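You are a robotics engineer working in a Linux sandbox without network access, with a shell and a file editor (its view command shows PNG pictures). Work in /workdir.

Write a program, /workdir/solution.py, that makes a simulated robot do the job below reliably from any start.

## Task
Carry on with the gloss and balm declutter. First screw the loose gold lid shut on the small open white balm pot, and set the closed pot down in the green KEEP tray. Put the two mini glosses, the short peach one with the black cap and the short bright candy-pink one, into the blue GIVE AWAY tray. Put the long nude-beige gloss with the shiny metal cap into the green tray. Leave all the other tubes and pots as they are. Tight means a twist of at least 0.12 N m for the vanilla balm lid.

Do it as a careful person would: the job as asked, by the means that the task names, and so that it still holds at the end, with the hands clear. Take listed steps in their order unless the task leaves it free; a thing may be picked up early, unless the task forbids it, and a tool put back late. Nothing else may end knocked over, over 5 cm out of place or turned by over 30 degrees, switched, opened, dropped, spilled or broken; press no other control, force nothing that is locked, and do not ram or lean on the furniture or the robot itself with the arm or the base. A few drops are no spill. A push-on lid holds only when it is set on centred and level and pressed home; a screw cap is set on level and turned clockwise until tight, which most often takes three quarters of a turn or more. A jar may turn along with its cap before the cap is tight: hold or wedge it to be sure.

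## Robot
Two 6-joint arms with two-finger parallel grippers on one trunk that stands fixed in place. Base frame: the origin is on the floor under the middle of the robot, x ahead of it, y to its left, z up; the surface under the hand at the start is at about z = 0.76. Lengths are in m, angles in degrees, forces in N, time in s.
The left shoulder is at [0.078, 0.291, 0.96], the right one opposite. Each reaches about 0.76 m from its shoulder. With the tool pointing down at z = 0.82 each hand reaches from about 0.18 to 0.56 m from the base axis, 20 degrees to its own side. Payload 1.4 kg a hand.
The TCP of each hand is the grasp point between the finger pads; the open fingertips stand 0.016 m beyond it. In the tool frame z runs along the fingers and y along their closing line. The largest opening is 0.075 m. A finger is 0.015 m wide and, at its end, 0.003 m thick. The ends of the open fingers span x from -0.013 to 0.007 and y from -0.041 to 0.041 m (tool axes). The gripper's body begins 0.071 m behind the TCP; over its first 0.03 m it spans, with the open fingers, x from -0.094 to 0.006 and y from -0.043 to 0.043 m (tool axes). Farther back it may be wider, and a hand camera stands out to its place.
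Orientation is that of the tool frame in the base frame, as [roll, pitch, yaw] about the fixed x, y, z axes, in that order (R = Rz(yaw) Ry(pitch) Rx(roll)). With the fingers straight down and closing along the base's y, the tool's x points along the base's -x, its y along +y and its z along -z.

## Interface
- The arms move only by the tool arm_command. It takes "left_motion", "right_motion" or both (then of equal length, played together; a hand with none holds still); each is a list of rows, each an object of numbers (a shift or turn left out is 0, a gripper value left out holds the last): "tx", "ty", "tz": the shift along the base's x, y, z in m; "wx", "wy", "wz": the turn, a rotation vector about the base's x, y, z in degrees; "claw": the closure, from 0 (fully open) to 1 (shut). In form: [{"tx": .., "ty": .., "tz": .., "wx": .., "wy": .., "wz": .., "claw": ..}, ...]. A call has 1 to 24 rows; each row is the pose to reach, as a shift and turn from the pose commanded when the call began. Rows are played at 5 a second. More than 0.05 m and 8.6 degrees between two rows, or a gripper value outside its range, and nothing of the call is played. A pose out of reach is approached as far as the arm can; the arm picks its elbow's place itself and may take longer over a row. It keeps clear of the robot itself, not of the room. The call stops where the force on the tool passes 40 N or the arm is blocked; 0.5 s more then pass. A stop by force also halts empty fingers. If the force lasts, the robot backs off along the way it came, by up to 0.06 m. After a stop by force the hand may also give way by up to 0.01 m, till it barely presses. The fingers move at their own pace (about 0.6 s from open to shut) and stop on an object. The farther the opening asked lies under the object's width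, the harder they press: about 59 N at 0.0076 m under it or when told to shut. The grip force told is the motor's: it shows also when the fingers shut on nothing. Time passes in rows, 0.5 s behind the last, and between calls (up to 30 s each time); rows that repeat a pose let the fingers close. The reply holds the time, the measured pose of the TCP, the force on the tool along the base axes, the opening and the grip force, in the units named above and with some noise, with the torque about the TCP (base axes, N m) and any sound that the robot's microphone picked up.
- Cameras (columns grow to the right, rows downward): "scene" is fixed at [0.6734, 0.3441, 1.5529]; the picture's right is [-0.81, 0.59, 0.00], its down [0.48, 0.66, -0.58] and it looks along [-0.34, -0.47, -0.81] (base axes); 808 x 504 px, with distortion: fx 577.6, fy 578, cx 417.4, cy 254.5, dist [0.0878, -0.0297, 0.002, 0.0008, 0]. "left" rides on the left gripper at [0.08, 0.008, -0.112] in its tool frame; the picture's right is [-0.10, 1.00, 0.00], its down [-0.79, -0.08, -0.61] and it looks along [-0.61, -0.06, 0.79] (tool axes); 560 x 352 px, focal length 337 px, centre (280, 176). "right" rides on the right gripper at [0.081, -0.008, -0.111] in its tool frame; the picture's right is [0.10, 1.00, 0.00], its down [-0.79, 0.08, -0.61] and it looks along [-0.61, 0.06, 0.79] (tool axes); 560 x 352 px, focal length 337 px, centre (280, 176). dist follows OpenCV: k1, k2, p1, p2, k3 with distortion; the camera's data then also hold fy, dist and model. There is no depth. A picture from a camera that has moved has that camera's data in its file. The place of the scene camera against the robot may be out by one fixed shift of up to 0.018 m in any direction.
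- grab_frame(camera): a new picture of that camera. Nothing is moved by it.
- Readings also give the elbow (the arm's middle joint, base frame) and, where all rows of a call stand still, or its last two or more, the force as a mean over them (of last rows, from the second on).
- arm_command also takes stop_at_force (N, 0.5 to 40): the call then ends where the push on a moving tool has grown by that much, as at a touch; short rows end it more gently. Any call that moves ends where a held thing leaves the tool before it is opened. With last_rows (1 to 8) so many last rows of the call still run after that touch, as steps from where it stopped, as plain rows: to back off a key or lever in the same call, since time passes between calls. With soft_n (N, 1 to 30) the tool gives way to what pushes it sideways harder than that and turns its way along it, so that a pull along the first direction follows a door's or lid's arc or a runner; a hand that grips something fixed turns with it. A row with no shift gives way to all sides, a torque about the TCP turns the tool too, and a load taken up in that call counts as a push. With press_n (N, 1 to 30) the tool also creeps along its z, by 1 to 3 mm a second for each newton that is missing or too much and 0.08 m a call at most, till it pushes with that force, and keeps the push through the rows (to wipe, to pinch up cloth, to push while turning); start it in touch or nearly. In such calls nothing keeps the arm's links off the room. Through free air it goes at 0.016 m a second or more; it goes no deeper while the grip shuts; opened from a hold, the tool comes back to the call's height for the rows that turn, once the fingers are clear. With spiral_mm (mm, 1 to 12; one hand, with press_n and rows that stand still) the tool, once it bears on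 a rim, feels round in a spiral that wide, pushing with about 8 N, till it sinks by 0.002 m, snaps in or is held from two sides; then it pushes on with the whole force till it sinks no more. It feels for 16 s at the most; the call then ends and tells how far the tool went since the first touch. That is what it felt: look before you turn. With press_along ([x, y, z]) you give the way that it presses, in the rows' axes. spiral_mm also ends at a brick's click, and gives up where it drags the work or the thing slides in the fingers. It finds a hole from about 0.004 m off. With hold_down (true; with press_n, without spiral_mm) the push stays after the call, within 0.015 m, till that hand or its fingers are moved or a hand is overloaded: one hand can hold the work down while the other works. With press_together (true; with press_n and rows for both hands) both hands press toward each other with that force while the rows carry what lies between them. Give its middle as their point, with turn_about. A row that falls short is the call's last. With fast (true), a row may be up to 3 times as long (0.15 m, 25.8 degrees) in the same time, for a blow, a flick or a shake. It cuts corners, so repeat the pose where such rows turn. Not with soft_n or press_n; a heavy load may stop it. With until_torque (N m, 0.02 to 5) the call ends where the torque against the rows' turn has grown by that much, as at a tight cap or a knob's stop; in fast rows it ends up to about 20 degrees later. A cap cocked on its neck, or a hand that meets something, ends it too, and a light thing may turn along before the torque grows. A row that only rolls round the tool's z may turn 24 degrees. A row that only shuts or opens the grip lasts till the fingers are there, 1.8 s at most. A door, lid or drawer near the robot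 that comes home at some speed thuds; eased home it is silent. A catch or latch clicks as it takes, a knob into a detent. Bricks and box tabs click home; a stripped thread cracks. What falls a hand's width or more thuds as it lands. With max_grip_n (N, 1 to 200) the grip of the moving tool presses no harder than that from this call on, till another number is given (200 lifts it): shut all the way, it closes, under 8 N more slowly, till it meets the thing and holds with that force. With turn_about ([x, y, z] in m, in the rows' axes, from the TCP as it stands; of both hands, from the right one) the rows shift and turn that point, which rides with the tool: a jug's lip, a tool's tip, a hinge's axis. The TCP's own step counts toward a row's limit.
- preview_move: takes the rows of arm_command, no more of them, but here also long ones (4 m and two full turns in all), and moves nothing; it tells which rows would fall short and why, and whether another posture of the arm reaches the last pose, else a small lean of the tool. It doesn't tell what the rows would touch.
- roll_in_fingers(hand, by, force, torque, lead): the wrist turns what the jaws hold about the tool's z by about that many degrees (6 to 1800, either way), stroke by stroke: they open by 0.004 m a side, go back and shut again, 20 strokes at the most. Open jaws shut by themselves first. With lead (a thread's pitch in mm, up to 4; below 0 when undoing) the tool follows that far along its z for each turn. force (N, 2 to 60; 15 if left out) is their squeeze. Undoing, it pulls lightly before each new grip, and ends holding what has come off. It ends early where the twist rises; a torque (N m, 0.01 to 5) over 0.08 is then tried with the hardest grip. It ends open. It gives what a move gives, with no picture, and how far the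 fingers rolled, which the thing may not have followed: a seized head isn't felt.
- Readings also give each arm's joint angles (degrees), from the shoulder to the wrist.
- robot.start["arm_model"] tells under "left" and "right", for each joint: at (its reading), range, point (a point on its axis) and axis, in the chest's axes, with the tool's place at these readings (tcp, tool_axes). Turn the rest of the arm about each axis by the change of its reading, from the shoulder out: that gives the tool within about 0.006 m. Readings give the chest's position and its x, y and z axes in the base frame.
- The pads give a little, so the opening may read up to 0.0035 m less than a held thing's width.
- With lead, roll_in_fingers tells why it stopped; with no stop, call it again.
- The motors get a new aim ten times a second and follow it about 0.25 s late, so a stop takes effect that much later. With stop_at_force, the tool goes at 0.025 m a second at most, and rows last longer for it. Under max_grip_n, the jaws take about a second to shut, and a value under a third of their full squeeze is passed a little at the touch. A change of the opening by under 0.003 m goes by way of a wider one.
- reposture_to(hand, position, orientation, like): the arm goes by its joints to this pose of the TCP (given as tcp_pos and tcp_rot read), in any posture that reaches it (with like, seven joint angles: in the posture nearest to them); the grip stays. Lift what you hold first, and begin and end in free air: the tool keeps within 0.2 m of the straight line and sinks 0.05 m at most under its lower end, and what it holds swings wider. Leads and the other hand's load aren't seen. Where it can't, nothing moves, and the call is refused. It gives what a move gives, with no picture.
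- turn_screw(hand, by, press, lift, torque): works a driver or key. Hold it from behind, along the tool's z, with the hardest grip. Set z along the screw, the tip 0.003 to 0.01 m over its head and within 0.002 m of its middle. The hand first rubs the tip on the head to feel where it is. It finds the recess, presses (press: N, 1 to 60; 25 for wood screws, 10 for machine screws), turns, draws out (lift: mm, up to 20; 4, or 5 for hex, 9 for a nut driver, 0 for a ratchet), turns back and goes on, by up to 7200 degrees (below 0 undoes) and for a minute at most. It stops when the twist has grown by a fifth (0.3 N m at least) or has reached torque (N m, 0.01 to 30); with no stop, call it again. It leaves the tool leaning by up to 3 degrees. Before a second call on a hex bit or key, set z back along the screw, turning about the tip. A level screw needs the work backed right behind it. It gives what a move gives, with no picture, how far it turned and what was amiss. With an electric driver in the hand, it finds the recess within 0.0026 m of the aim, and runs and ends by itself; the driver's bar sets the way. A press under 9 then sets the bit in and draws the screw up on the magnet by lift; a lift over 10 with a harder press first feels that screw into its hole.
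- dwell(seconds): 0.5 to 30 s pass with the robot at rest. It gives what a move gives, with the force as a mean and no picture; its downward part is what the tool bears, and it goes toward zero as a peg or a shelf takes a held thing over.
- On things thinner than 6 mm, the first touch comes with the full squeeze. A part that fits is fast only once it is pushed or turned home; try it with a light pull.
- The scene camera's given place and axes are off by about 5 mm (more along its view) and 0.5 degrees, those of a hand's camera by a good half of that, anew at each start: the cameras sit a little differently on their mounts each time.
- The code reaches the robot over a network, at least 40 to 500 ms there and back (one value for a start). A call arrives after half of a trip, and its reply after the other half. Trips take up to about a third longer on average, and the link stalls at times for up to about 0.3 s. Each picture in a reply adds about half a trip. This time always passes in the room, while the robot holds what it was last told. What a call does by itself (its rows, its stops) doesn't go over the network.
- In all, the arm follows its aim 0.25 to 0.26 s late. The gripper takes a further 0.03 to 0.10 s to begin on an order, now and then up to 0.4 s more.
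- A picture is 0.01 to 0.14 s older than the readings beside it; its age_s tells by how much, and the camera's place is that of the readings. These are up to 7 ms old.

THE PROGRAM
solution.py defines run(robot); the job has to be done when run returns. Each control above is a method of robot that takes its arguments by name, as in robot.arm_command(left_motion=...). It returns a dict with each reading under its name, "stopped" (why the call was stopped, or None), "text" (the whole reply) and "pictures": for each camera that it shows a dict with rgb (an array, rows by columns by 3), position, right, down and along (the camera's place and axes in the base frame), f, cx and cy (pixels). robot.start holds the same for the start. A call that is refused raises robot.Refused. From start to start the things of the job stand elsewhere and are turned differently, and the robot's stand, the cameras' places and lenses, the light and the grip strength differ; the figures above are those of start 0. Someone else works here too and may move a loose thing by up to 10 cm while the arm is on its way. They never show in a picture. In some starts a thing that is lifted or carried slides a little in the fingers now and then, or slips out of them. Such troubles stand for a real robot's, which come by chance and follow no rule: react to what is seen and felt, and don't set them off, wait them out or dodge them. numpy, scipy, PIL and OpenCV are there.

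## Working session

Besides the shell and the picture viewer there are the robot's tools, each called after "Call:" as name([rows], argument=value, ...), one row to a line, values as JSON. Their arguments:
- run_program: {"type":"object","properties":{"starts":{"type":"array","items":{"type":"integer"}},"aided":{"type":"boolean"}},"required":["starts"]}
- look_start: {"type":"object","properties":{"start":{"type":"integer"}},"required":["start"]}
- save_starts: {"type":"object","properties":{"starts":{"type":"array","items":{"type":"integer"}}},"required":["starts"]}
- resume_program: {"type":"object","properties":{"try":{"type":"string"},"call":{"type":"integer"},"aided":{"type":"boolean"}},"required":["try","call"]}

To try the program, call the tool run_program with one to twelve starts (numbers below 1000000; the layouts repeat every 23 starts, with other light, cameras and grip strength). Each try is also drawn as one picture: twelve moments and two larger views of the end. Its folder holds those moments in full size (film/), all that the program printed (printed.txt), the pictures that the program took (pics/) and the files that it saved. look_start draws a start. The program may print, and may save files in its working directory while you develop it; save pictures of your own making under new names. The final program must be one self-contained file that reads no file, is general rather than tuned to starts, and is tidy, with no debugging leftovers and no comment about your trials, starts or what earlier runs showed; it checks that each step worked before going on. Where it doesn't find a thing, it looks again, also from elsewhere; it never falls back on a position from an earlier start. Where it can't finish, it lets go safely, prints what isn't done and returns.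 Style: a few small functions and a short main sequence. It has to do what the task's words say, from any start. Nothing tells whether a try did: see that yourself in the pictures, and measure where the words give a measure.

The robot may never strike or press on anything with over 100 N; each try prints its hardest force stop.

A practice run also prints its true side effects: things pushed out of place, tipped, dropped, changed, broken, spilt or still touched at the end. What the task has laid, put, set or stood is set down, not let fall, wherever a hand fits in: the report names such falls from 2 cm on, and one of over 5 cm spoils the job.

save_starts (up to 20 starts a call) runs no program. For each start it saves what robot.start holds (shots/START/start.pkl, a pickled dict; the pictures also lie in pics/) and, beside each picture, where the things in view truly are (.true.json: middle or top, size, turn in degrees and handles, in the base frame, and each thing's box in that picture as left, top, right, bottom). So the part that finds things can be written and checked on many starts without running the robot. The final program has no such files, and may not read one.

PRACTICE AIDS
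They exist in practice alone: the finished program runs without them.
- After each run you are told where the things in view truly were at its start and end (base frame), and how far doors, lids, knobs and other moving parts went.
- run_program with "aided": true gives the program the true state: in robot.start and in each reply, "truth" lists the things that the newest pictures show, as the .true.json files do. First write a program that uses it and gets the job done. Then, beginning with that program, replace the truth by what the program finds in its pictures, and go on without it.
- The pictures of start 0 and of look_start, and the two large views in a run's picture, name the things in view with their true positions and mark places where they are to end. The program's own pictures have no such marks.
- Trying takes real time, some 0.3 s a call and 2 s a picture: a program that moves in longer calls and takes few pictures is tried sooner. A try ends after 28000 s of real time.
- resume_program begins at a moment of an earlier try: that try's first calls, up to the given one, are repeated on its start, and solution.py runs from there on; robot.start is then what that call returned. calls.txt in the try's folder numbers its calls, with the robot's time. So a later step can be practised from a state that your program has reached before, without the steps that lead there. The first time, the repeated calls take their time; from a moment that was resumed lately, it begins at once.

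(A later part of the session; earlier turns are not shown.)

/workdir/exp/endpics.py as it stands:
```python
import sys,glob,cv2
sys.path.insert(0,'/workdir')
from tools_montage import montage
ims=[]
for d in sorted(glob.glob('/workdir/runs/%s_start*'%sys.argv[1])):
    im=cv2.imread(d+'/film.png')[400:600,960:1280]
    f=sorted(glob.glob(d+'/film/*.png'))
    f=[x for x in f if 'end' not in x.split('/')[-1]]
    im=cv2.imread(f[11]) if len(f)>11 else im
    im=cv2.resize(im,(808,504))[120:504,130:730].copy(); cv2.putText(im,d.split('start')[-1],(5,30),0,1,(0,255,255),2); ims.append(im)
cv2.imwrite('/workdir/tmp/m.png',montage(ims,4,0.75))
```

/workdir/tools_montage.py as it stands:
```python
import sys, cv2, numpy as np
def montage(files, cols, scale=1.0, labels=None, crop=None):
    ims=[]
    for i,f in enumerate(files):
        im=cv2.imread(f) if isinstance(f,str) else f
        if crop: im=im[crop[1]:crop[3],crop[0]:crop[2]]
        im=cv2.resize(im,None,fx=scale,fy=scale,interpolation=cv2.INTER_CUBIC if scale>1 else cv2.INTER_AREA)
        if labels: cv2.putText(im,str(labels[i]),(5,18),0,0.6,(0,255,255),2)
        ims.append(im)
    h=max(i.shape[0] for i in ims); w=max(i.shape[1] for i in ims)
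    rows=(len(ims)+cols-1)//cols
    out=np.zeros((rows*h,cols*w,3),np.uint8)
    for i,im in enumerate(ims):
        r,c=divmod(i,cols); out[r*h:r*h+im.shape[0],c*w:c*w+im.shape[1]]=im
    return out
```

View /workdir/tmp/m.png

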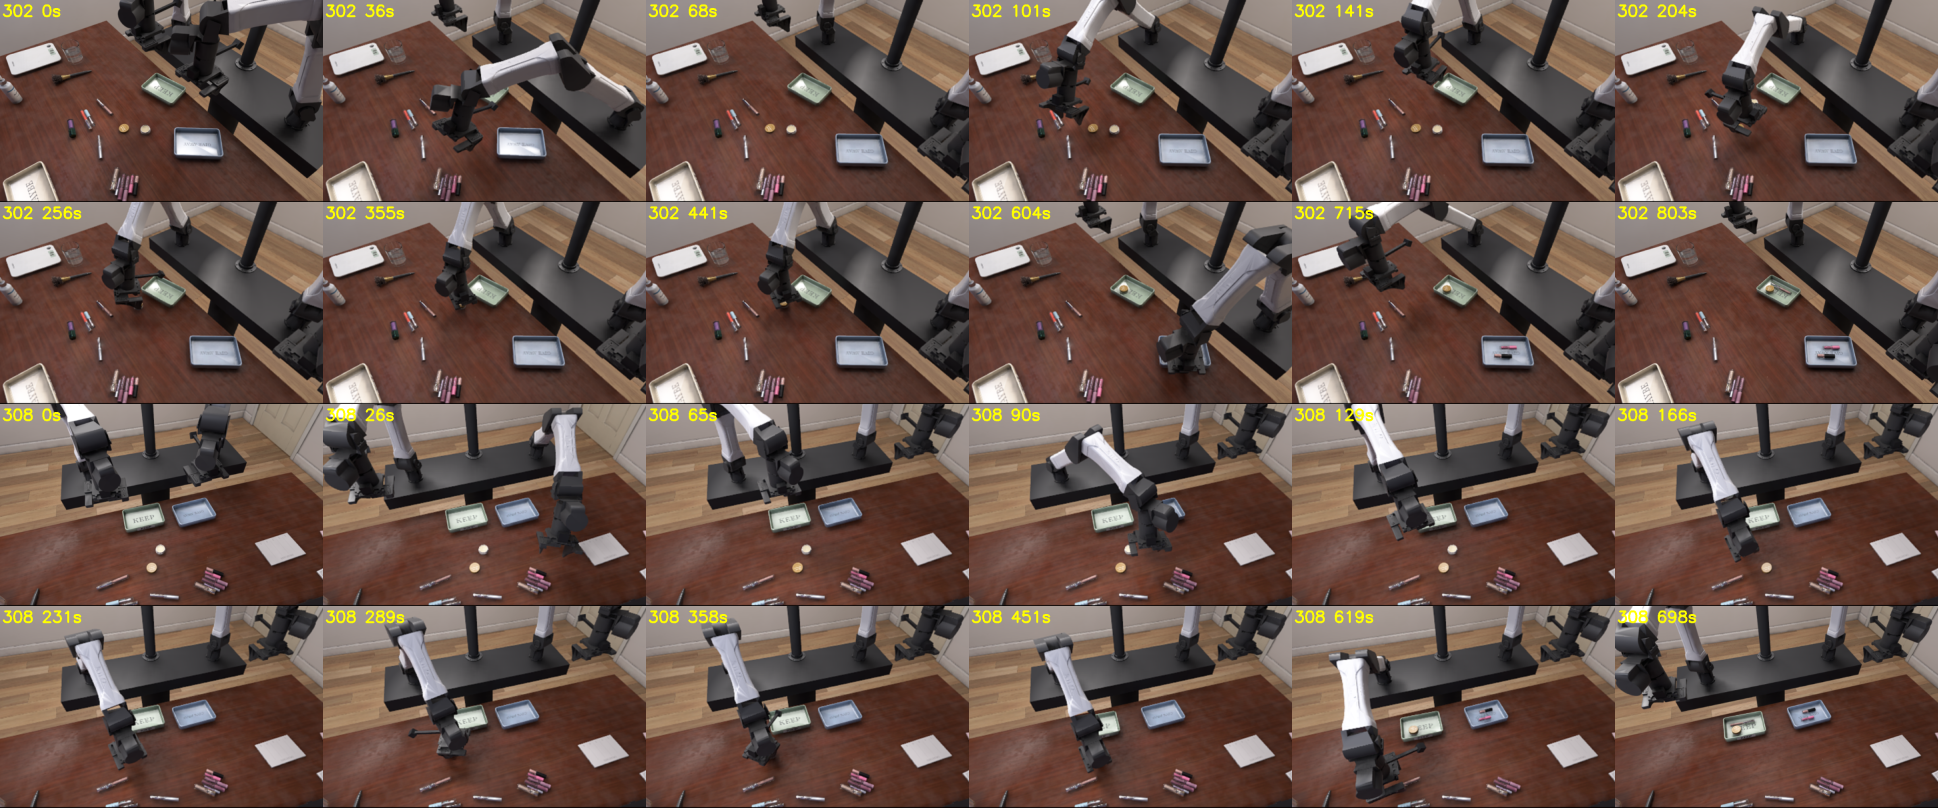

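Call:
run_program(starts=[311,312,313,314,315,316,317,318,319,320,321,322])

```text
start 311: the program ran to its end; ended at 731 s after 388 calls; force stops 0; side effects: none; picture: runs/056_start311/film.png
truly, at the start (base frame, m): vanilla balm pot middle [0.495, 0.07, 0.768], turned 10.0 degrees; keep tray top [0.337, -0.189, 0.764], turned -89.0 degrees; peach mini lip gloss middle [0.59, 0.213, 0.767], turned -39.0 degrees; give away tray middle [0.422, 0.229, 0.774], turned -121.0 degrees; pink mini lip gloss middle [0.601, 0.203, 0.766], turned -39.0 degrees; nude lip gloss middle [0.529, -0.115, 0.767], turned -174.0 degrees; keep tray middle [0.337, -0.189, 0.774], turned -89.0 degrees; nude lip gloss wand middle [0.531, -0.134, 0.767], turned -174.0 degrees; vanilla balm lid middle [0.52, 0.01, 0.764], turned -90.0 degrees; peach mini lip gloss wand middle [0.6, 0.225, 0.767], turned -39.0 degrees; pink mini lip gloss wand middle [0.609, 0.213, 0.766], turned -39.0 degrees; dusty rose lip gloss middle [0.619, 0.203, 0.767], turned -40.0 degrees; plum lip gloss middle [0.627, 0.189, 0.767], turned -40.0 degrees; pearl lip oil middle [0.636, 0.158, 0.769], turned -40.0 degrees; dusty rose lip gloss wand middle [0.63, 0.216, 0.767], turned -40.0 degrees; slim lilac lip gloss middle [0.641, 0.186, 0.765], turned -41.0 degrees
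truly, at the end (base frame, m): vanilla balm pot middle [0.35, -0.22, 0.772], turned 31.0 degrees; keep tray top [0.337, -0.189, 0.764], turned -89.0 degrees; peach mini lip gloss middle [0.401, 0.237, 0.771], turned -33.0 degrees; give away tray middle [0.422, 0.229, 0.774], turned -121.0 degrees; pink mini lip gloss middle [0.425, 0.202, 0.77], turned -29.0 degrees; nude lip gloss middle [0.315, -0.208, 0.771], turned 1.0 degrees; keep tray middle [0.337, -0.189, 0.774], turned -89.0 degrees; vanilla balm lid middle [0.35, -0.22, 0.779], turned -69.0 degrees; peach mini lip gloss wand middle [0.409, 0.25, 0.771], turned -33.0 degrees; nude lip gloss wand middle [0.315, -0.189, 0.771], turned 1.0 degrees; glass of water middle [0.5, -0.5, 0.806], turned -90.0 degrees; pink mini lip gloss wand middle [0.431, 0.212, 0.77], turned -29.0 degrees; makeup brush middle [0.56, -0.39, 0.776], turned -10.0 degrees; swatch tile middle [0.58, 0.505, 0.763], turned -87.0 degrees

start 312: the program ran to its end; ended at 720 s after 384 calls; force stops 0; side effects: none; picture: runs/056_start312/film.png
truly, at the start (base frame, m): vanilla balm pot middle [0.478, 0.041, 0.768], turned -144.0 degrees; keep tray top [0.331, -0.088, 0.764], turned 104.0 degrees; peach mini lip gloss middle [0.59, 0.163, 0.767], turned -39.0 degrees; give away tray middle [0.352, 0.268, 0.774], turned -90.0 degrees; pink mini lip gloss middle [0.601, 0.154, 0.766], turned -39.0 degrees; nude lip gloss middle [0.529, -0.165, 0.767], turned -174.0 degrees; keep tray middle [0.331, -0.088, 0.774], turned 104.0 degrees; vanilla balm lid middle [0.52, -0.04, 0.764], turned -90.0 degrees; nude lip gloss wand middle [0.531, -0.184, 0.767], turned -174.0 degrees; peach mini lip gloss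 wand middle [0.6, 0.175, 0.767], turned -39.0 degrees; dusty rose lip gloss middle [0.619, 0.153, 0.767], turned -40.0 degrees; pink mini lip gloss wand middle [0.609, 0.163, 0.766], turned -39.0 degrees; plum lip gloss middle [0.627, 0.139, 0.767], turned -40.0 degrees; clear lip gloss middle [0.604, -0.152, 0.767], turned 176.0 degrees; pearl lip oil middle [0.636, 0.108, 0.769], turned -40.0 degrees; clear lip gloss wand middle [0.603, -0.171, 0.767], turned 176.0 degrees
truly, at the end (base frame, m): vanilla balm pot middle [0.352, -0.121, 0.772], turned -100.0 degrees; keep tray top [0.331, -0.088, 0.764], turned 104.0 degrees; peach mini lip gloss middle [0.446, 0.21, 0.771], turned -1.0 degrees; give away tray middle [0.432, 0.236, 0.774], turned -89.0 degrees; pink mini lip gloss middle [0.412, 0.239, 0.77], turned 3.0 degrees; nude lip gloss middle [0.308, -0.079, 0.771], turned -165.0 degrees; keep tray middle [0.331, -0.088, 0.774], turned 104.0 degrees; pink mini lip gloss wand middle [0.412, 0.251, 0.77], turned 3.0 degrees; glass of water middle [0.5, -0.55, 0.806], turned -90.0 degrees; peach mini lip gloss wand middle [0.446, 0.226, 0.771], turned -1.0 degrees; nude lip gloss wand middle [0.313, -0.097, 0.771], turned -165.0 degrees; vanilla balm lid middle [0.352, -0.121, 0.779], turned -23.0 degrees; makeup brush middle [0.56, -0.44, 0.776], turned -10.0 degrees; swatch tile middle [0.58, 0.455, 0.763], turned -87.0 degrees; clear lip gloss wand middle [0.603, -0.171, 0.767], turned 176.0 degrees

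start 313: the program ran to its end; ended at 751 s after 397 calls; force stops 0; side effects: none; picture: runs/056_start313/film.png
truly, at the start (base frame, m): vanilla balm pot middle [0.489, 0.12, 0.768], turned 172.0 degrees; keep tray top [0.364, -0.238, 0.764], turned 67.0 degrees; peach mini lip gloss middle [0.59, 0.163, 0.767], turned -39.0 degrees; give away tray middle [0.413, 0.271, 0.774], turned 119.0 degrees; pink mini lip gloss middle [0.601, 0.154, 0.766], turned -39.0 degrees; nude lip gloss middle [0.529, -0.165, 0.767], turned -174.0 degrees; keep tray middle [0.364, -0.238, 0.774], turned 67.0 degrees; nude lip gloss wand middle [0.531, -0.184, 0.767], turned -174.0 degrees; vanilla balm lid middle [0.52, -0.04, 0.764], turned -90.0 degrees; clear lip gloss wand middle [0.603, -0.171, 0.767], turned 176.0 degrees; clear lip gloss middle [0.604, -0.152, 0.767], turned 176.0 degrees; coral lip gloss middle [0.617, -0.182, 0.767], turned -4.0 degrees; coral lip gloss wand middle [0.619, -0.163, 0.767], turned -4.0 degrees; slim cherry lipstick middle [0.62, -0.046, 0.766], turned -22.0 degrees; swatch tile middle [0.58, 0.455, 0.763], turned -87.0 degrees; orchid shimmer lip gloss middle [0.675, -0.171, 0.771], turned -14.0 degrees
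truly, at the end (base frame, m): vanilla balm pot middle [0.363, -0.278, 0.772], turned 99.0 degrees; keep tray top [0.364, -0.238, 0.764], turned 67.0 degrees; peach mini lip gloss middle [0.393, 0.258, 0.771], turned 29.0 degrees; give away tray middle [0.413, 0.271, 0.774], turned 119.0 degrees; pink mini lip gloss middle [0.44, 0.262, 0.77], turned 30.0 degrees; nude lip gloss middle [0.347, -0.222, 0.771], turned 157.0 degrees; keep tray middle [0.364, -0.238, 0.774], turned 67.0 degrees; vanilla balm lid middle [0.363, -0.278, 0.779], turned -63.0 degrees; nude lip gloss wand middle [0.339, -0.24, 0.771], turned 157.0 degrees; peach mini lip gloss wand middle [0.385, 0.273, 0.771], turned 29.0 degrees; pink mini lip gloss wand middle [0.433, 0.272, 0.77], turned 30.0 degrees; glass of water middle [0.5, -0.55, 0.806], turned -90.0 degrees; makeup brush middle [0.56, -0.44, 0.776], turned -10.0 degrees; swatch tile middle [0.58, 0.455, 0.763], turned -87.0 degrees; clear lip gloss wand middle [0.603, -0.171, 0.767], turned 176.0 degrees

start 314: the program ran to its end; ended at 748 s after 393 calls; force stops 0; side effects: none; picture: runs/056_start314/film.png
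truly, at the start (base frame, m): vanilla balm pot middle [0.462, -0.005, 0.768], turned 102.0 degrees; keep tray top [0.361, -0.159, 0.764], turned -139.0 degrees; peach mini lip gloss middle [0.59, 0.113, 0.767], turned -39.0 degrees; give away tray middle [0.457, 0.135, 0.774], turned -89.0 degrees; pink mini lip gloss middle [0.601, 0.103, 0.766], turned -39.0 degrees; nude lip gloss middle [0.529, -0.215, 0.767], turned -174.0 degrees; keep tray middle [0.361, -0.159, 0.774], turned -139.0 degrees; vanilla balm lid middle [0.52, -0.09, 0.764], turned -90.0 degrees; nude lip gloss wand middle [0.531, -0.234, 0.767], turned -174.0 degrees; clear lip gloss middle [0.604, -0.202, 0.767], turned 176.0 degrees; slim cherry lipstick middle [0.62, -0.096, 0.766], turned -22.0 degrees; clear lip gloss wand middle [0.603, -0.221, 0.767], turned 176.0 degrees; coral lip gloss wand middle [0.619, -0.214, 0.767], turned -4.0 degrees; coral lip gloss middle [0.617, -0.232, 0.767], turned -4.0 degrees; slim cherry lipstick cap middle [0.638, -0.051, 0.766], turned -22.0 degrees; peach mini lip gloss wand middle [0.6, 0.125, 0.767], turned -39.0 degrees
truly, at the end (base frame, m): vanilla balm pot middle [0.376, -0.123, 0.772], turned 135.0 degrees; keep tray top [0.361, -0.159, 0.764], turned -138.0 degrees; peach mini lip gloss middle [0.47, 0.109, 0.771], turned 2.0 degrees; give away tray middle [0.457, 0.135, 0.774], turned -89.0 degrees; pink mini lip gloss middle [0.435, 0.137, 0.77], turned 1.0 degrees; nude lip gloss middle [0.389, -0.161, 0.771], turned 131.0 degrees; keep tray middle [0.361, -0.159, 0.774], turned -138.0 degrees; nude lip gloss wand middle [0.375, -0.173, 0.771], turned 131.0 degrees; vanilla balm lid middle [0.376, -0.123, 0.779], turned -44.0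 degrees; pink mini lip gloss wand middle [0.435, 0.149, 0.77], turned 1.0 degrees; glass of water middle [0.5, -0.6, 0.806], turned -90.0 degrees; swatch tile middle [0.58, 0.405, 0.763], turned -87.0 degrees; peach mini lip gloss wand middle [0.47, 0.125, 0.771], turned 2.0 degrees; makeup brush middle [0.56, -0.49, 0.776], turned -10.0 degrees; clear lip gloss wand middle [0.603, -0.221, 0.767], turned 176.0 degrees

start 315: the program ran to its end; ended at 811 s after 369 calls; force stops 0; side effects: none; picture: runs/056_start315/film.png
truly, at the start (base frame, m): vanilla balm pot middle [0.567, 0.13, 0.768], turned 69.0 degrees; keep tray top [0.317, -0.056, 0.764], turned 119.0 degrees; peach mini lip gloss middle [0.59, 0.213, 0.767], turned -39.0 degrees; give away tray middle [0.386, 0.332, 0.774], turned 48.0 degrees; pink mini lip gloss middle [0.601, 0.204, 0.766], turned -39.0 degrees; nude lip gloss middle [0.529, -0.115, 0.767], turned -174.0 degrees; keep tray middle [0.317, -0.056, 0.774], turned 119.0 degrees; vanilla balm lid middle [0.52, 0.01, 0.764], turned -90.0 degrees; nude lip gloss wand middle [0.531, -0.134, 0.767], turned -174.0 degrees; peach mini lip gloss wand middle [0.6, 0.225, 0.767], turned -39.0 degrees; dusty rose lip gloss middle [0.619, 0.203, 0.767], turned -40.0 degrees; pink mini lip gloss wand middle [0.609, 0.213, 0.766], turned -39.0 degrees; plum lip gloss middle [0.627, 0.189, 0.767], turned -40.0 degrees; clear lip gloss middle [0.604, -0.102, 0.767], turned 176.0 degrees; pearl lip oil middle [0.636, 0.158, 0.769], turned -40.0 degrees; clear lip gloss wand middle [0.603, -0.121, 0.767], turned 176.0 degrees
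truly, at the end (base frame, m): vanilla balm pot middle [0.283, -0.033, 0.772], turned 142.0 degrees; keep tray top [0.317, -0.056, 0.764], turned 119.0 degrees; peach mini lip gloss middle [0.368, 0.346, 0.771], turned -43.0 degrees; give away tray middle [0.386, 0.332, 0.774], turned 48.0 degrees; pink mini lip gloss middle [0.384, 0.304, 0.77], turned -41.0 degrees; nude lip gloss middle [0.347, -0.075, 0.771], turned 29.0 degrees; keep tray middle [0.317, -0.056, 0.774], turned 119.0 degrees; peach mini lip gloss wand middle [0.379, 0.358, 0.771], turned -43.0 degrees; pink mini lip gloss wand middle [0.392, 0.313, 0.77], turned -41.0 degrees; glass of water middle [0.5, -0.5, 0.806], turned -90.0 degrees; makeup brush middle [0.56, -0.39, 0.776], turned -10.0 degrees; swatch tile middle [0.58, 0.505, 0.763], turned -87.0 degrees; vanilla balm lid middle [0.283, -0.033, 0.779], turned -4.0 degrees; nude lip gloss wand middle [0.338, -0.059, 0.771], turned 29.0 degrees

start 316: the program ran to its end; ended at 668 s after 366 calls; force stops 0; side effects: none; picture: runs/056_start316/film.png
truly, at the start (base frame, m): vanilla balm pot middle [0.392, 0.066, 0.768], turned 105.0 degrees; keep tray top [0.281, -0.144, 0.764], turned 166.0 degrees; peach mini lip gloss middle [0.54, 0.163, 0.767], turned -39.0 degrees; give away tray middle [0.405, 0.216, 0.774], turned 21.0 degrees; pink mini lip gloss middle [0.551, 0.153, 0.766], turned -39.0 degrees; nude lip gloss middle [0.479, -0.165, 0.767], turned -174.0 degrees; keep tray middle [0.281, -0.144, 0.774], turned 166.0 degrees; nude lip gloss wand middle [0.481, -0.184, 0.767], turned -174.0 degrees; vanilla balm lid middle [0.47, -0.04, 0.764], turned -90.0 degrees; clear lip gloss middle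 [0.554, -0.152, 0.767], turned 176.0 degrees; clear lip gloss wand middle [0.553, -0.171, 0.767], turned 176.0 degrees; peach mini lip gloss wand middle [0.55, 0.175, 0.767], turned -39.0 degrees; coral lip gloss middle [0.567, -0.182, 0.767], turned -4.0 degrees; coral lip gloss wand middle [0.569, -0.164, 0.767], turned -4.0 degrees; dusty rose lip gloss middle [0.569, 0.153, 0.767], turned -40.0 degrees; pink mini lip gloss wand middle [0.559, 0.163, 0.766], turned -39.0 degrees
truly, at the end (base frame, m): vanilla balm pot middle [0.319, -0.138, 0.772], turned -158.0 degrees; keep tray top [0.281, -0.144, 0.764], turned 166.0 degrees; peach mini lip gloss middle [0.384, 0.192, 0.771], turned -69.0 degrees; give away tray middle [0.405, 0.216, 0.774], turned 21.0 degrees; pink mini lip gloss middle [0.4, 0.232, 0.77], turned -72.0 degrees; nude lip gloss middle [0.296, -0.17, 0.771], turned 76.0 degrees; keep tray middle [0.281, -0.144, 0.774], turned 166.0 degrees; glass of water middle [0.45, -0.55, 0.806], turned -90.0 degrees; nude lip gloss wand middle [0.278, -0.165, 0.771], turned 76.0 degrees; pink mini lip gloss wand middle [0.412, 0.235, 0.77], turned -72.0 degrees; vanilla balm lid middle [0.319, -0.138, 0.779], turned -22.0 degrees; peach mini lip gloss wand middle [0.399, 0.198, 0.771], turned -69.0 degrees; makeup brush middle [0.51, -0.44, 0.776], turned -10.0 degrees; swatch tile middle [0.53, 0.455, 0.763], turned -87.0 degrees; clear lip gloss wand middle [0.553, -0.171, 0.767], turned 176.0 degrees; coral lip gloss middle [0.567, -0.182, 0.767], turned -4.0 degrees

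start 317: the program ran to its end; ended at 782 s after 386 calls; force stops 0; side effects: none; picture: runs/056_start317/film.png
truly, at the start (base frame, m): vanilla balm pot middle [0.526, 0.171, 0.768], turned -41.0 degrees; keep tray top [0.318, -0.018, 0.764], turned -171.0 degrees; peach mini lip gloss middle [0.59, 0.163, 0.767], turned -39.0 degrees; give away tray middle [0.402, 0.21, 0.774], turned 110.0 degrees; pink mini lip gloss middle [0.601, 0.153, 0.766], turned -39.0 degrees; nude lip gloss middle [0.529, -0.165, 0.767], turned -174.0 degrees; keep tray middle [0.318, -0.018, 0.774], turned -171.0 degrees; vanilla balm lid middle [0.52, -0.04, 0.764], turned -90.0 degrees; nude lip gloss wand middle [0.531, -0.184, 0.767], turned -174.0 degrees; clear lip gloss middle [0.604, -0.152, 0.767], turned 176.0 degrees; slim cherry lipstick middle [0.62, -0.046, 0.766], turned -22.0 degrees; swatch tile middle [0.58, 0.455, 0.763], turned -87.0 degrees; clear lip gloss wand middle [0.603, -0.171, 0.767], turned 176.0 degrees; coral lip gloss wand middle [0.619, -0.164, 0.767], turned -4.0 degrees; coral lip gloss middle [0.617, -0.182, 0.767], turned -4.0 degrees; slim cherry lipstick cap middle [0.638, -0.001, 0.766], turned -22.0 degrees
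truly, at the end (base frame, m): vanilla balm pot middle [0.351, 0.002, 0.772], turned 62.0 degrees; keep tray top [0.318, -0.018, 0.764], turned -171.0 degrees; peach mini lip gloss middle [0.428, 0.19, 0.771], turned 18.0 degrees; give away tray middle [0.402, 0.21, 0.774], turned 110.0 degrees; pink mini lip gloss middle [0.381, 0.205, 0.77], turned 21.0 degrees; nude lip gloss middle [0.298, -0.041, 0.771], turned -81.0 degrees; keep tray middle [0.318, -0.018, 0.774], turned -171.0 degrees; pink mini lip gloss wand middle [0.377, 0.217, 0.77], turned 21.0 degrees; peach mini lip gloss wand middle [0.423, 0.206, 0.771], turned 18.0 degrees; swatch tile middle [0.58, 0.455, 0.763], turned -87.0 degrees; makeup brush middle [0.56, -0.44, 0.776], turned -10.0 degrees; nude lip gloss wand middle [0.317, -0.038, 0.771], turned -81.0 degrees; vanilla balm lid middle [0.351, 0.002, 0.779], turned 55.0 degrees

start 318: the program ran to its end; ended at 804 s after 397 calls; force stops 0; side effects: none; picture: runs/056_start318/film.png
truly, at the start (base frame, m): vanilla balm pot middle [0.464, 0.043, 0.768], turned -170.0 degrees; keep tray top [0.357, -0.171, 0.764], turned -44.0 degrees; peach mini lip gloss middle [0.59, 0.163, 0.767], turned -39.0 degrees; give away tray middle [0.432, 0.25, 0.774], turned 91.0 degrees; pink mini lip gloss middle [0.601, 0.153, 0.766], turned -39.0 degrees; nude lip gloss middle [0.529, -0.165, 0.767], turned -174.0 degrees; keep tray middle [0.357, -0.171, 0.774], turned -44.0 degrees; vanilla balm lid middle [0.52, -0.04, 0.764], turned -90.0 degrees; nude lip gloss wand middle [0.531, -0.184, 0.767], turned -174.0 degrees; clear lip gloss middle [0.604, -0.152, 0.767], turned 176.0 degrees; clear lip gloss wand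 middle [0.603, -0.171, 0.767], turned 176.0 degrees; coral lip gloss wand middle [0.619, -0.164, 0.767], turned -4.0 degrees; slim cherry lipstick middle [0.62, -0.046, 0.766], turned -22.0 degrees; coral lip gloss middle [0.617, -0.182, 0.767], turned -4.0 degrees; peach mini lip gloss wand middle [0.6, 0.175, 0.767], turned -39.0 degrees; slim cherry lipstick cap middle [0.638, -0.001, 0.766], turned -22.0 degrees
truly, at the end (base frame, m): vanilla balm pot middle [0.392, -0.186, 0.772], turned -111.0 degrees; keep tray top [0.357, -0.171, 0.764], turned -44.0 degrees; peach mini lip gloss middle [0.413, 0.247, 0.771], turned 0.0 degrees; give away tray middle [0.432, 0.25, 0.774], turned 91.0 degrees; pink mini lip gloss middle [0.449, 0.229, 0.77], turned 0.0 degrees; nude lip gloss middle [0.326, -0.172, 0.771], turned -134.0 degrees; keep tray middle [0.357, -0.171, 0.774], turned -44.0 degrees; peach mini lip gloss wand middle [0.413, 0.263, 0.771], turned 0.0 degrees; nude lip gloss wand middle [0.339, -0.185, 0.771], turned -134.0 degrees; pink mini lip gloss wand middle [0.448, 0.241, 0.77], turned 0.0 degrees; vanilla balm lid middle [0.392, -0.186, 0.779], turned -18.0 degrees; glass of water middle [0.5, -0.55, 0.806], turned -90.0 degrees; swatch tile middle [0.58, 0.455, 0.763], turned -87.0 degrees; makeup brush middle [0.56, -0.44, 0.776], turned -10.0 degrees

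start 319: the program ran to its end; ended at 679 s after 373 calls; force stops 0; side effects: none; picture: runs/056_start319/film.png
truly, at the start (base frame, m): vanilla balm pot middle [0.49, 0.046, 0.768], turned 35.0 degrees; keep tray top [0.366, -0.158, 0.764], turned -81.0 degrees; peach mini lip gloss middle [0.59, 0.163, 0.767], turned -39.0 degrees; give away tray middle [0.312, 0.115, 0.774], turned -59.0 degrees; pink mini lip gloss middle [0.601, 0.153, 0.766], turned -39.0 degrees; nude lip gloss middle [0.529, -0.165, 0.767], turned -174.0 degrees; keep tray middle [0.366, -0.158, 0.774], turned -81.0 degrees; vanilla balm lid middle [0.52, -0.04, 0.764], turned -90.0 degrees; nude lip gloss wand middle [0.531, -0.184, 0.767], turned -174.0 degrees; clear lip gloss middle [0.604, -0.152, 0.767], turned 176.0 degrees; peach mini lip gloss wand middle [0.6, 0.175, 0.767], turned -39.0 degrees; clear lip gloss wand middle [0.603, -0.171, 0.767], turned 176.0 degrees; dusty rose lip gloss middle [0.619, 0.153, 0.767], turned -40.0 degrees; pink mini lip gloss wand middle [0.609, 0.163, 0.766], turned -39.0 degrees; plum lip gloss middle [0.627, 0.139, 0.767], turned -40.0 degrees; coral lip gloss wand middle [0.619, -0.164, 0.767], turned -4.0 degrees
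truly, at the end (base frame, m): vanilla balm pot middle [0.387, -0.191, 0.772], turned 81.0 degrees; keep tray top [0.366, -0.159, 0.764], turned -81.0 degrees; peach mini lip gloss middle [0.294, 0.105, 0.771], turned 31.0 degrees; give away tray middle [0.312, 0.115, 0.774], turned -59.0 degrees; pink mini lip gloss middle [0.333, 0.105, 0.77], turned 30.0 degrees; nude lip gloss middle [0.351, -0.181, 0.771], turned 10.0 degrees; keep tray middle [0.366, -0.159, 0.774], turned -81.0 degrees; vanilla balm lid middle [0.387, -0.191, 0.779], turned -34.0 degrees; peach mini lip gloss wand middle [0.286, 0.119, 0.771], turned 31.0 degrees; pink mini lip gloss wand middle [0.327, 0.116, 0.77], turned 30.0 degrees; nude lip gloss wand middle [0.348, -0.162, 0.771], turned 10.0 degrees; makeup brush middle [0.56, -0.44, 0.776], turned -10.0 degrees; swatch tile middle [0.58, 0.455, 0.763], turned -87.0 degrees

start 320: the program ran to its end; ended at 817 s after 373 calls; force stops 0; side effects: none; picture: runs/056_start320/film.png
truly, at the start (base frame, m): vanilla balm pot middle [0.554, 0.031, 0.768], turned 93.0 degrees; keep tray top [0.383, -0.099, 0.764], turned 64.0 degrees; peach mini lip gloss middle [0.59, 0.163, 0.767], turned -39.0 degrees; give away tray middle [0.385, 0.164, 0.774], turned -144.0 degrees; pink mini lip gloss middle [0.601, 0.154, 0.766], turned -39.0 degrees; nude lip gloss middle [0.529, -0.165, 0.767], turned -174.0 degrees; keep tray middle [0.383, -0.099, 0.774], turned 64.0 degrees; vanilla balm lid middle [0.52, -0.04, 0.764], turned -90.0 degrees; peach mini lip gloss wand middle [0.6, 0.175, 0.767], turned -39.0 degrees; nude lip gloss wand middle [0.531, -0.184, 0.767], turned -174.0 degrees; dusty rose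 lip gloss middle [0.619, 0.153, 0.767], turned -40.0 degrees; pink mini lip gloss wand middle [0.609, 0.163, 0.766], turned -39.0 degrees; plum lip gloss middle [0.627, 0.139, 0.767], turned -40.0 degrees; pearl lip oil middle [0.636, 0.108, 0.769], turned -40.0 degrees; slim lilac lip gloss middle [0.641, 0.136, 0.765], turned -41.0 degrees; dusty rose lip gloss wand middle [0.63, 0.166, 0.767], turned -40.0 degrees
truly, at the end (base frame, m): vanilla balm pot middle [0.381, -0.059, 0.772], turned 89.0 degrees; keep tray top [0.383, -0.099, 0.764], turned 64.0 degrees; peach mini lip gloss middle [0.37, 0.179, 0.771], turned -55.0 degrees; give away tray middle [0.385, 0.164, 0.774], turned -144.0 degrees; pink mini lip gloss middle [0.377, 0.138, 0.77], turned -54.0 degrees; nude lip gloss middle [0.404, -0.097, 0.771], turned 154.0 degrees; keep tray middle [0.383, -0.099, 0.774], turned 64.0 degrees; peach mini lip gloss wand middle [0.383, 0.188, 0.771], turned -55.0 degrees; glass of water middle [0.5, -0.55, 0.806], turned -90.0 degrees; nude lip gloss wand middle [0.396, -0.114, 0.771], turned 154.0 degrees; pink mini lip gloss wand middle [0.387, 0.145, 0.77], turned -54.0 degrees; makeup brush middle [0.56, -0.44, 0.776], turned -10.0 degrees; vanilla balm lid middle [0.381, -0.059, 0.779], turned -91.0 degrees

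start 321: the program ran to its end; ended at 733 s after 421 calls; force stops 1, the hardest at 40 N; side effects: none; picture: runs/056_start321/film.png
truly, at the start (base frame, m): vanilla balm pot middle [0.395, -0.008, 0.768], turned 69.0 degrees; keep tray top [0.335, -0.191, 0.764], turned 28.0 degrees; peach mini lip gloss middle [0.54, 0.113, 0.767], turned -39.0 degrees; give away tray middle [0.377, 0.207, 0.774], turned -78.0 degrees; pink mini lip gloss middle [0.551, 0.103, 0.766], turned -39.0 degrees; nude lip gloss middle [0.479, -0.215, 0.767], turned -174.0 degrees; keep tray middle [0.335, -0.191, 0.774], turned 28.0 degrees; vanilla balm lid middle [0.47, -0.09, 0.764], turned -90.0 degrees; nude lip gloss wand middle [0.481, -0.234, 0.767], turned -174.0 degrees; peach mini lip gloss wand middle [0.55, 0.125, 0.767], turned -39.0 degrees; pink mini lip gloss wand middle [0.559, 0.113, 0.766], turned -39.0 degrees; dusty rose lip gloss middle [0.569, 0.103, 0.767], turned -40.0 degrees; clear lip gloss middle [0.554, -0.202, 0.767], turned 176.0 degrees; plum lip gloss middle [0.577, 0.089, 0.767], turned -40.0 degrees; clear lip gloss wand middle [0.553, -0.221, 0.767], turned 176.0 degrees; slim cherry lipstick middle [0.57, -0.096, 0.766], turned -22.0 degrees
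truly, at the end (base frame, m): vanilla balm pot middle [0.357, -0.158, 0.772], turned -165.0 degrees; keep tray top [0.335, -0.191, 0.764], turned 27.0 degrees; peach mini lip gloss middle [0.409, 0.105, 0.771], turned 10.0 degrees; give away tray middle [0.385, 0.129, 0.774], turned -78.0 degrees; pink mini lip gloss middle [0.365, 0.127, 0.77], turned 12.0 degrees; nude lip gloss middle [0.354, -0.204, 0.771], turned 117.0 degrees; keep tray middle [0.335, -0.191, 0.774], turned 27.0 degrees; nude lip gloss wand middle [0.338, -0.213, 0.771], turned 117.0 degrees; vanilla balm lid middle [0.357, -0.158, 0.779], turned -11.0 degrees; pink mini lip gloss wand middle [0.362, 0.139, 0.77], turned 12.0 degrees; glass of water middle [0.45, -0.6, 0.806], turned -90.0 degrees; swatch tile middle [0.53, 0.405, 0.763], turned -87.0 degrees; peach mini lip gloss wand middle [0.406, 0.121, 0.771], turned 10.0 degrees; makeup brush middle [0.51, -0.49, 0.776], turned -10.0 degrees; clear lip gloss wand middle [0.553, -0.221, 0.767], turned 176.0 degrees; coral lip gloss middle [0.567, -0.232, 0.767], turned -4.0 degrees

start 322: the program ran to its end; ended at 683 s after 371 calls; force stops 0; side effects: none; picture: runs/056_start322/film.png
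truly, at the start (base frame, m): vanilla balm pot middle [0.528, -0.017, 0.768], turned -124.0 degrees; keep tray top [0.367, -0.107, 0.764], turned -92.0 degrees; peach mini lip gloss middle [0.59, 0.113, 0.767], turned -39.0 degrees; give away tray middle [0.447, 0.139, 0.774], turned -150.0 degrees; pink mini lip gloss middle [0.601, 0.103, 0.766], turned -39.0 degrees; nude lip gloss middle [0.529, -0.215, 0.767], turned -174.0 degrees; keep tray middle [0.367, -0.107, 0.774], turned -92.0 degrees; vanilla balm lid middle [0.52, -0.09, 0.764], turned -90.0 degrees; nude lip gloss wand middle [0.531, -0.234, 0.767], turned -174.0 degrees; peach mini lip gloss wand middle [0.6, 0.125, 0.767], turned -39.0 degrees; clear lip gloss middle [0.604, -0.202, 0.767], turned 176.0 degrees; clear lip gloss wand middle [0.603, -0.221, 0.767], turned 176.0 degrees; pink mini lip gloss wand middle [0.609, 0.113, 0.766], turned -39.0 degrees; dusty rose lip gloss middle [0.619, 0.103, 0.767], turned -40.0 degrees; coral lip gloss wand middle [0.619, -0.214, 0.767], turned -4.0 degrees; plum lip gloss middle [0.627, 0.089, 0.767], turned -40.0 degrees
truly, at the end (base frame, m): vanilla balm pot middle [0.346, -0.072, 0.772], turned -95.0 degrees; keep tray top [0.367, -0.107, 0.764], turned -92.0 degrees; peach mini lip gloss middle [0.43, 0.113, 0.771], turned -61.0 degrees; give away tray middle [0.447, 0.139, 0.774], turned -150.0 degrees; pink mini lip gloss middle [0.437, 0.155, 0.77], turned -59.0 degrees; nude lip gloss middle [0.39, -0.097, 0.771], turned 178.0 degrees; keep tray middle [0.367, -0.107, 0.774], turned -92.0 degrees; nude lip gloss wand middle [0.389, -0.116, 0.771], turned 178.0 degrees; glass of water middle [0.5, -0.6, 0.806], turned -90.0 degrees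; pink mini lip gloss wand middle [0.447, 0.161, 0.77], turned -59.0 degrees; vanilla balm lid middle [0.346, -0.072, 0.779], turned -145.0 degrees; makeup brush middle [0.56, -0.49, 0.776], turned -10.0 degrees; peach mini lip gloss wand middle [0.444, 0.121, 0.771], turned -61.0 degrees; swatch tile middle [0.58, 0.405, 0.763], turned -87.0 degrees; clear lip gloss wand middle [0.603, -0.221, 0.767], turned 176.0 degrees; coral lip gloss middle [0.617, -0.232, 0.767], turned -4.0 degrees
```

```bash
cd /workdir; python3 - <<'EOF'
import numpy as np
D={311:[(337,-189,-89),(422,229,-121),(350,-220),(401,237),(425,202),(315,-208)],312:[(331,-88,104),(432,236,-89),(352,-121),(446,210),(412,239),(308,-79)],
313:[(364,-238,67),(413,271,119),(363,-278),(393,258),(440,262),(347,-222)],314:[(361,-159,-138),(457,135,-89),(376,-123),(470,109),(435,137),(389,-161)],
315:[(317,-56,119),(386,332,48),(283,-33),(368,346),(384,304),(347,-75)],316:[(281,-144,166),(405,216,21),(319,-138),(384,192),(400,232),(296,-170)],
317:[(318,-18,-171),(402,210,110),(351,2),(428,190),(381,205),(298,-41)],318:[(357,-171,-44),(432,250,91),(392,-186),(413,247),(449,229),(326,-172)],
319:[(366,-159,-81),(312,115,-59),(387,-191),(294,105),(333,105),(351,-181)],320:[(383,-99,64),(385,164,-144),(381,-59),(370,179),(377,138),(404,-97)],
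321:[(335,-191,27),(385,129,-78),(357,-158),(409,105),(365,127),(354,-204)],322:[(367,-107,-92),(447,139,-150),(346,-72),(430,113),(437,155),(390,-97)]}
for s,(k,g,*t) in D.items():
    o=[]
    for n,p,tr in zip(['pot','peach','pink','nude'],t,[k,g,g,k]):
        a=np.radians(tr[2]); q=np.array([[np.cos(a),np.sin(a)],[-np.sin(a),np.cos(a)]])@np.subtract(p,tr[:2]); o.append('%s %3d,%3d'%(n,*np.abs(q)))
    print(s,*o,sep=' | ')
EOF
grep . runs/056_*/printed.txt; grep -v -E "arm_command$|dwell$|grab_frame$" runs/056_start321/calls.txt; python3 exp/endpics.py 056
```

```text
311 | pot  31, 12 | peach   3, 22 | pink  21, 16 | nude  18, 22
312 | pot  37, 12 | peach  26, 13 | pink   3, 19 | nude  14, 20
313 | pot  37, 14 | peach   1, 23 | pink  20, 19 | nude   8, 21
314 | pot  35, 16 | peach  26, 12 | pink   2, 21 | nude  19, 20
315 | pot  36, 18 | peach   1, 22 | pink  22, 17 | nude  31, 17
316 | pot  35, 15 | peach  28, 14 | pink   1, 16 | nude  20, 21
317 | pot  35, 14 | peach  27, 17 | pink   2, 21 | nude  23, 19
318 | pot  35, 13 | peach   2, 19 | pink  21, 16 | nude  21, 22
319 | pot  34, 15 | peach   0, 20 | pink  19, 12 | nude  19, 18
320 | pot  35, 19 | peach   3, 20 | pink  21, 16 | nude  11, 17
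321 | pot  34, 19 | peach  28, 18 | pink   2, 19 | nude  11, 20
322 | pot  34, 22 | peach  27, 14 | pink   0, 18 | nude  10, 22
199 354.1 s reposture_to
```

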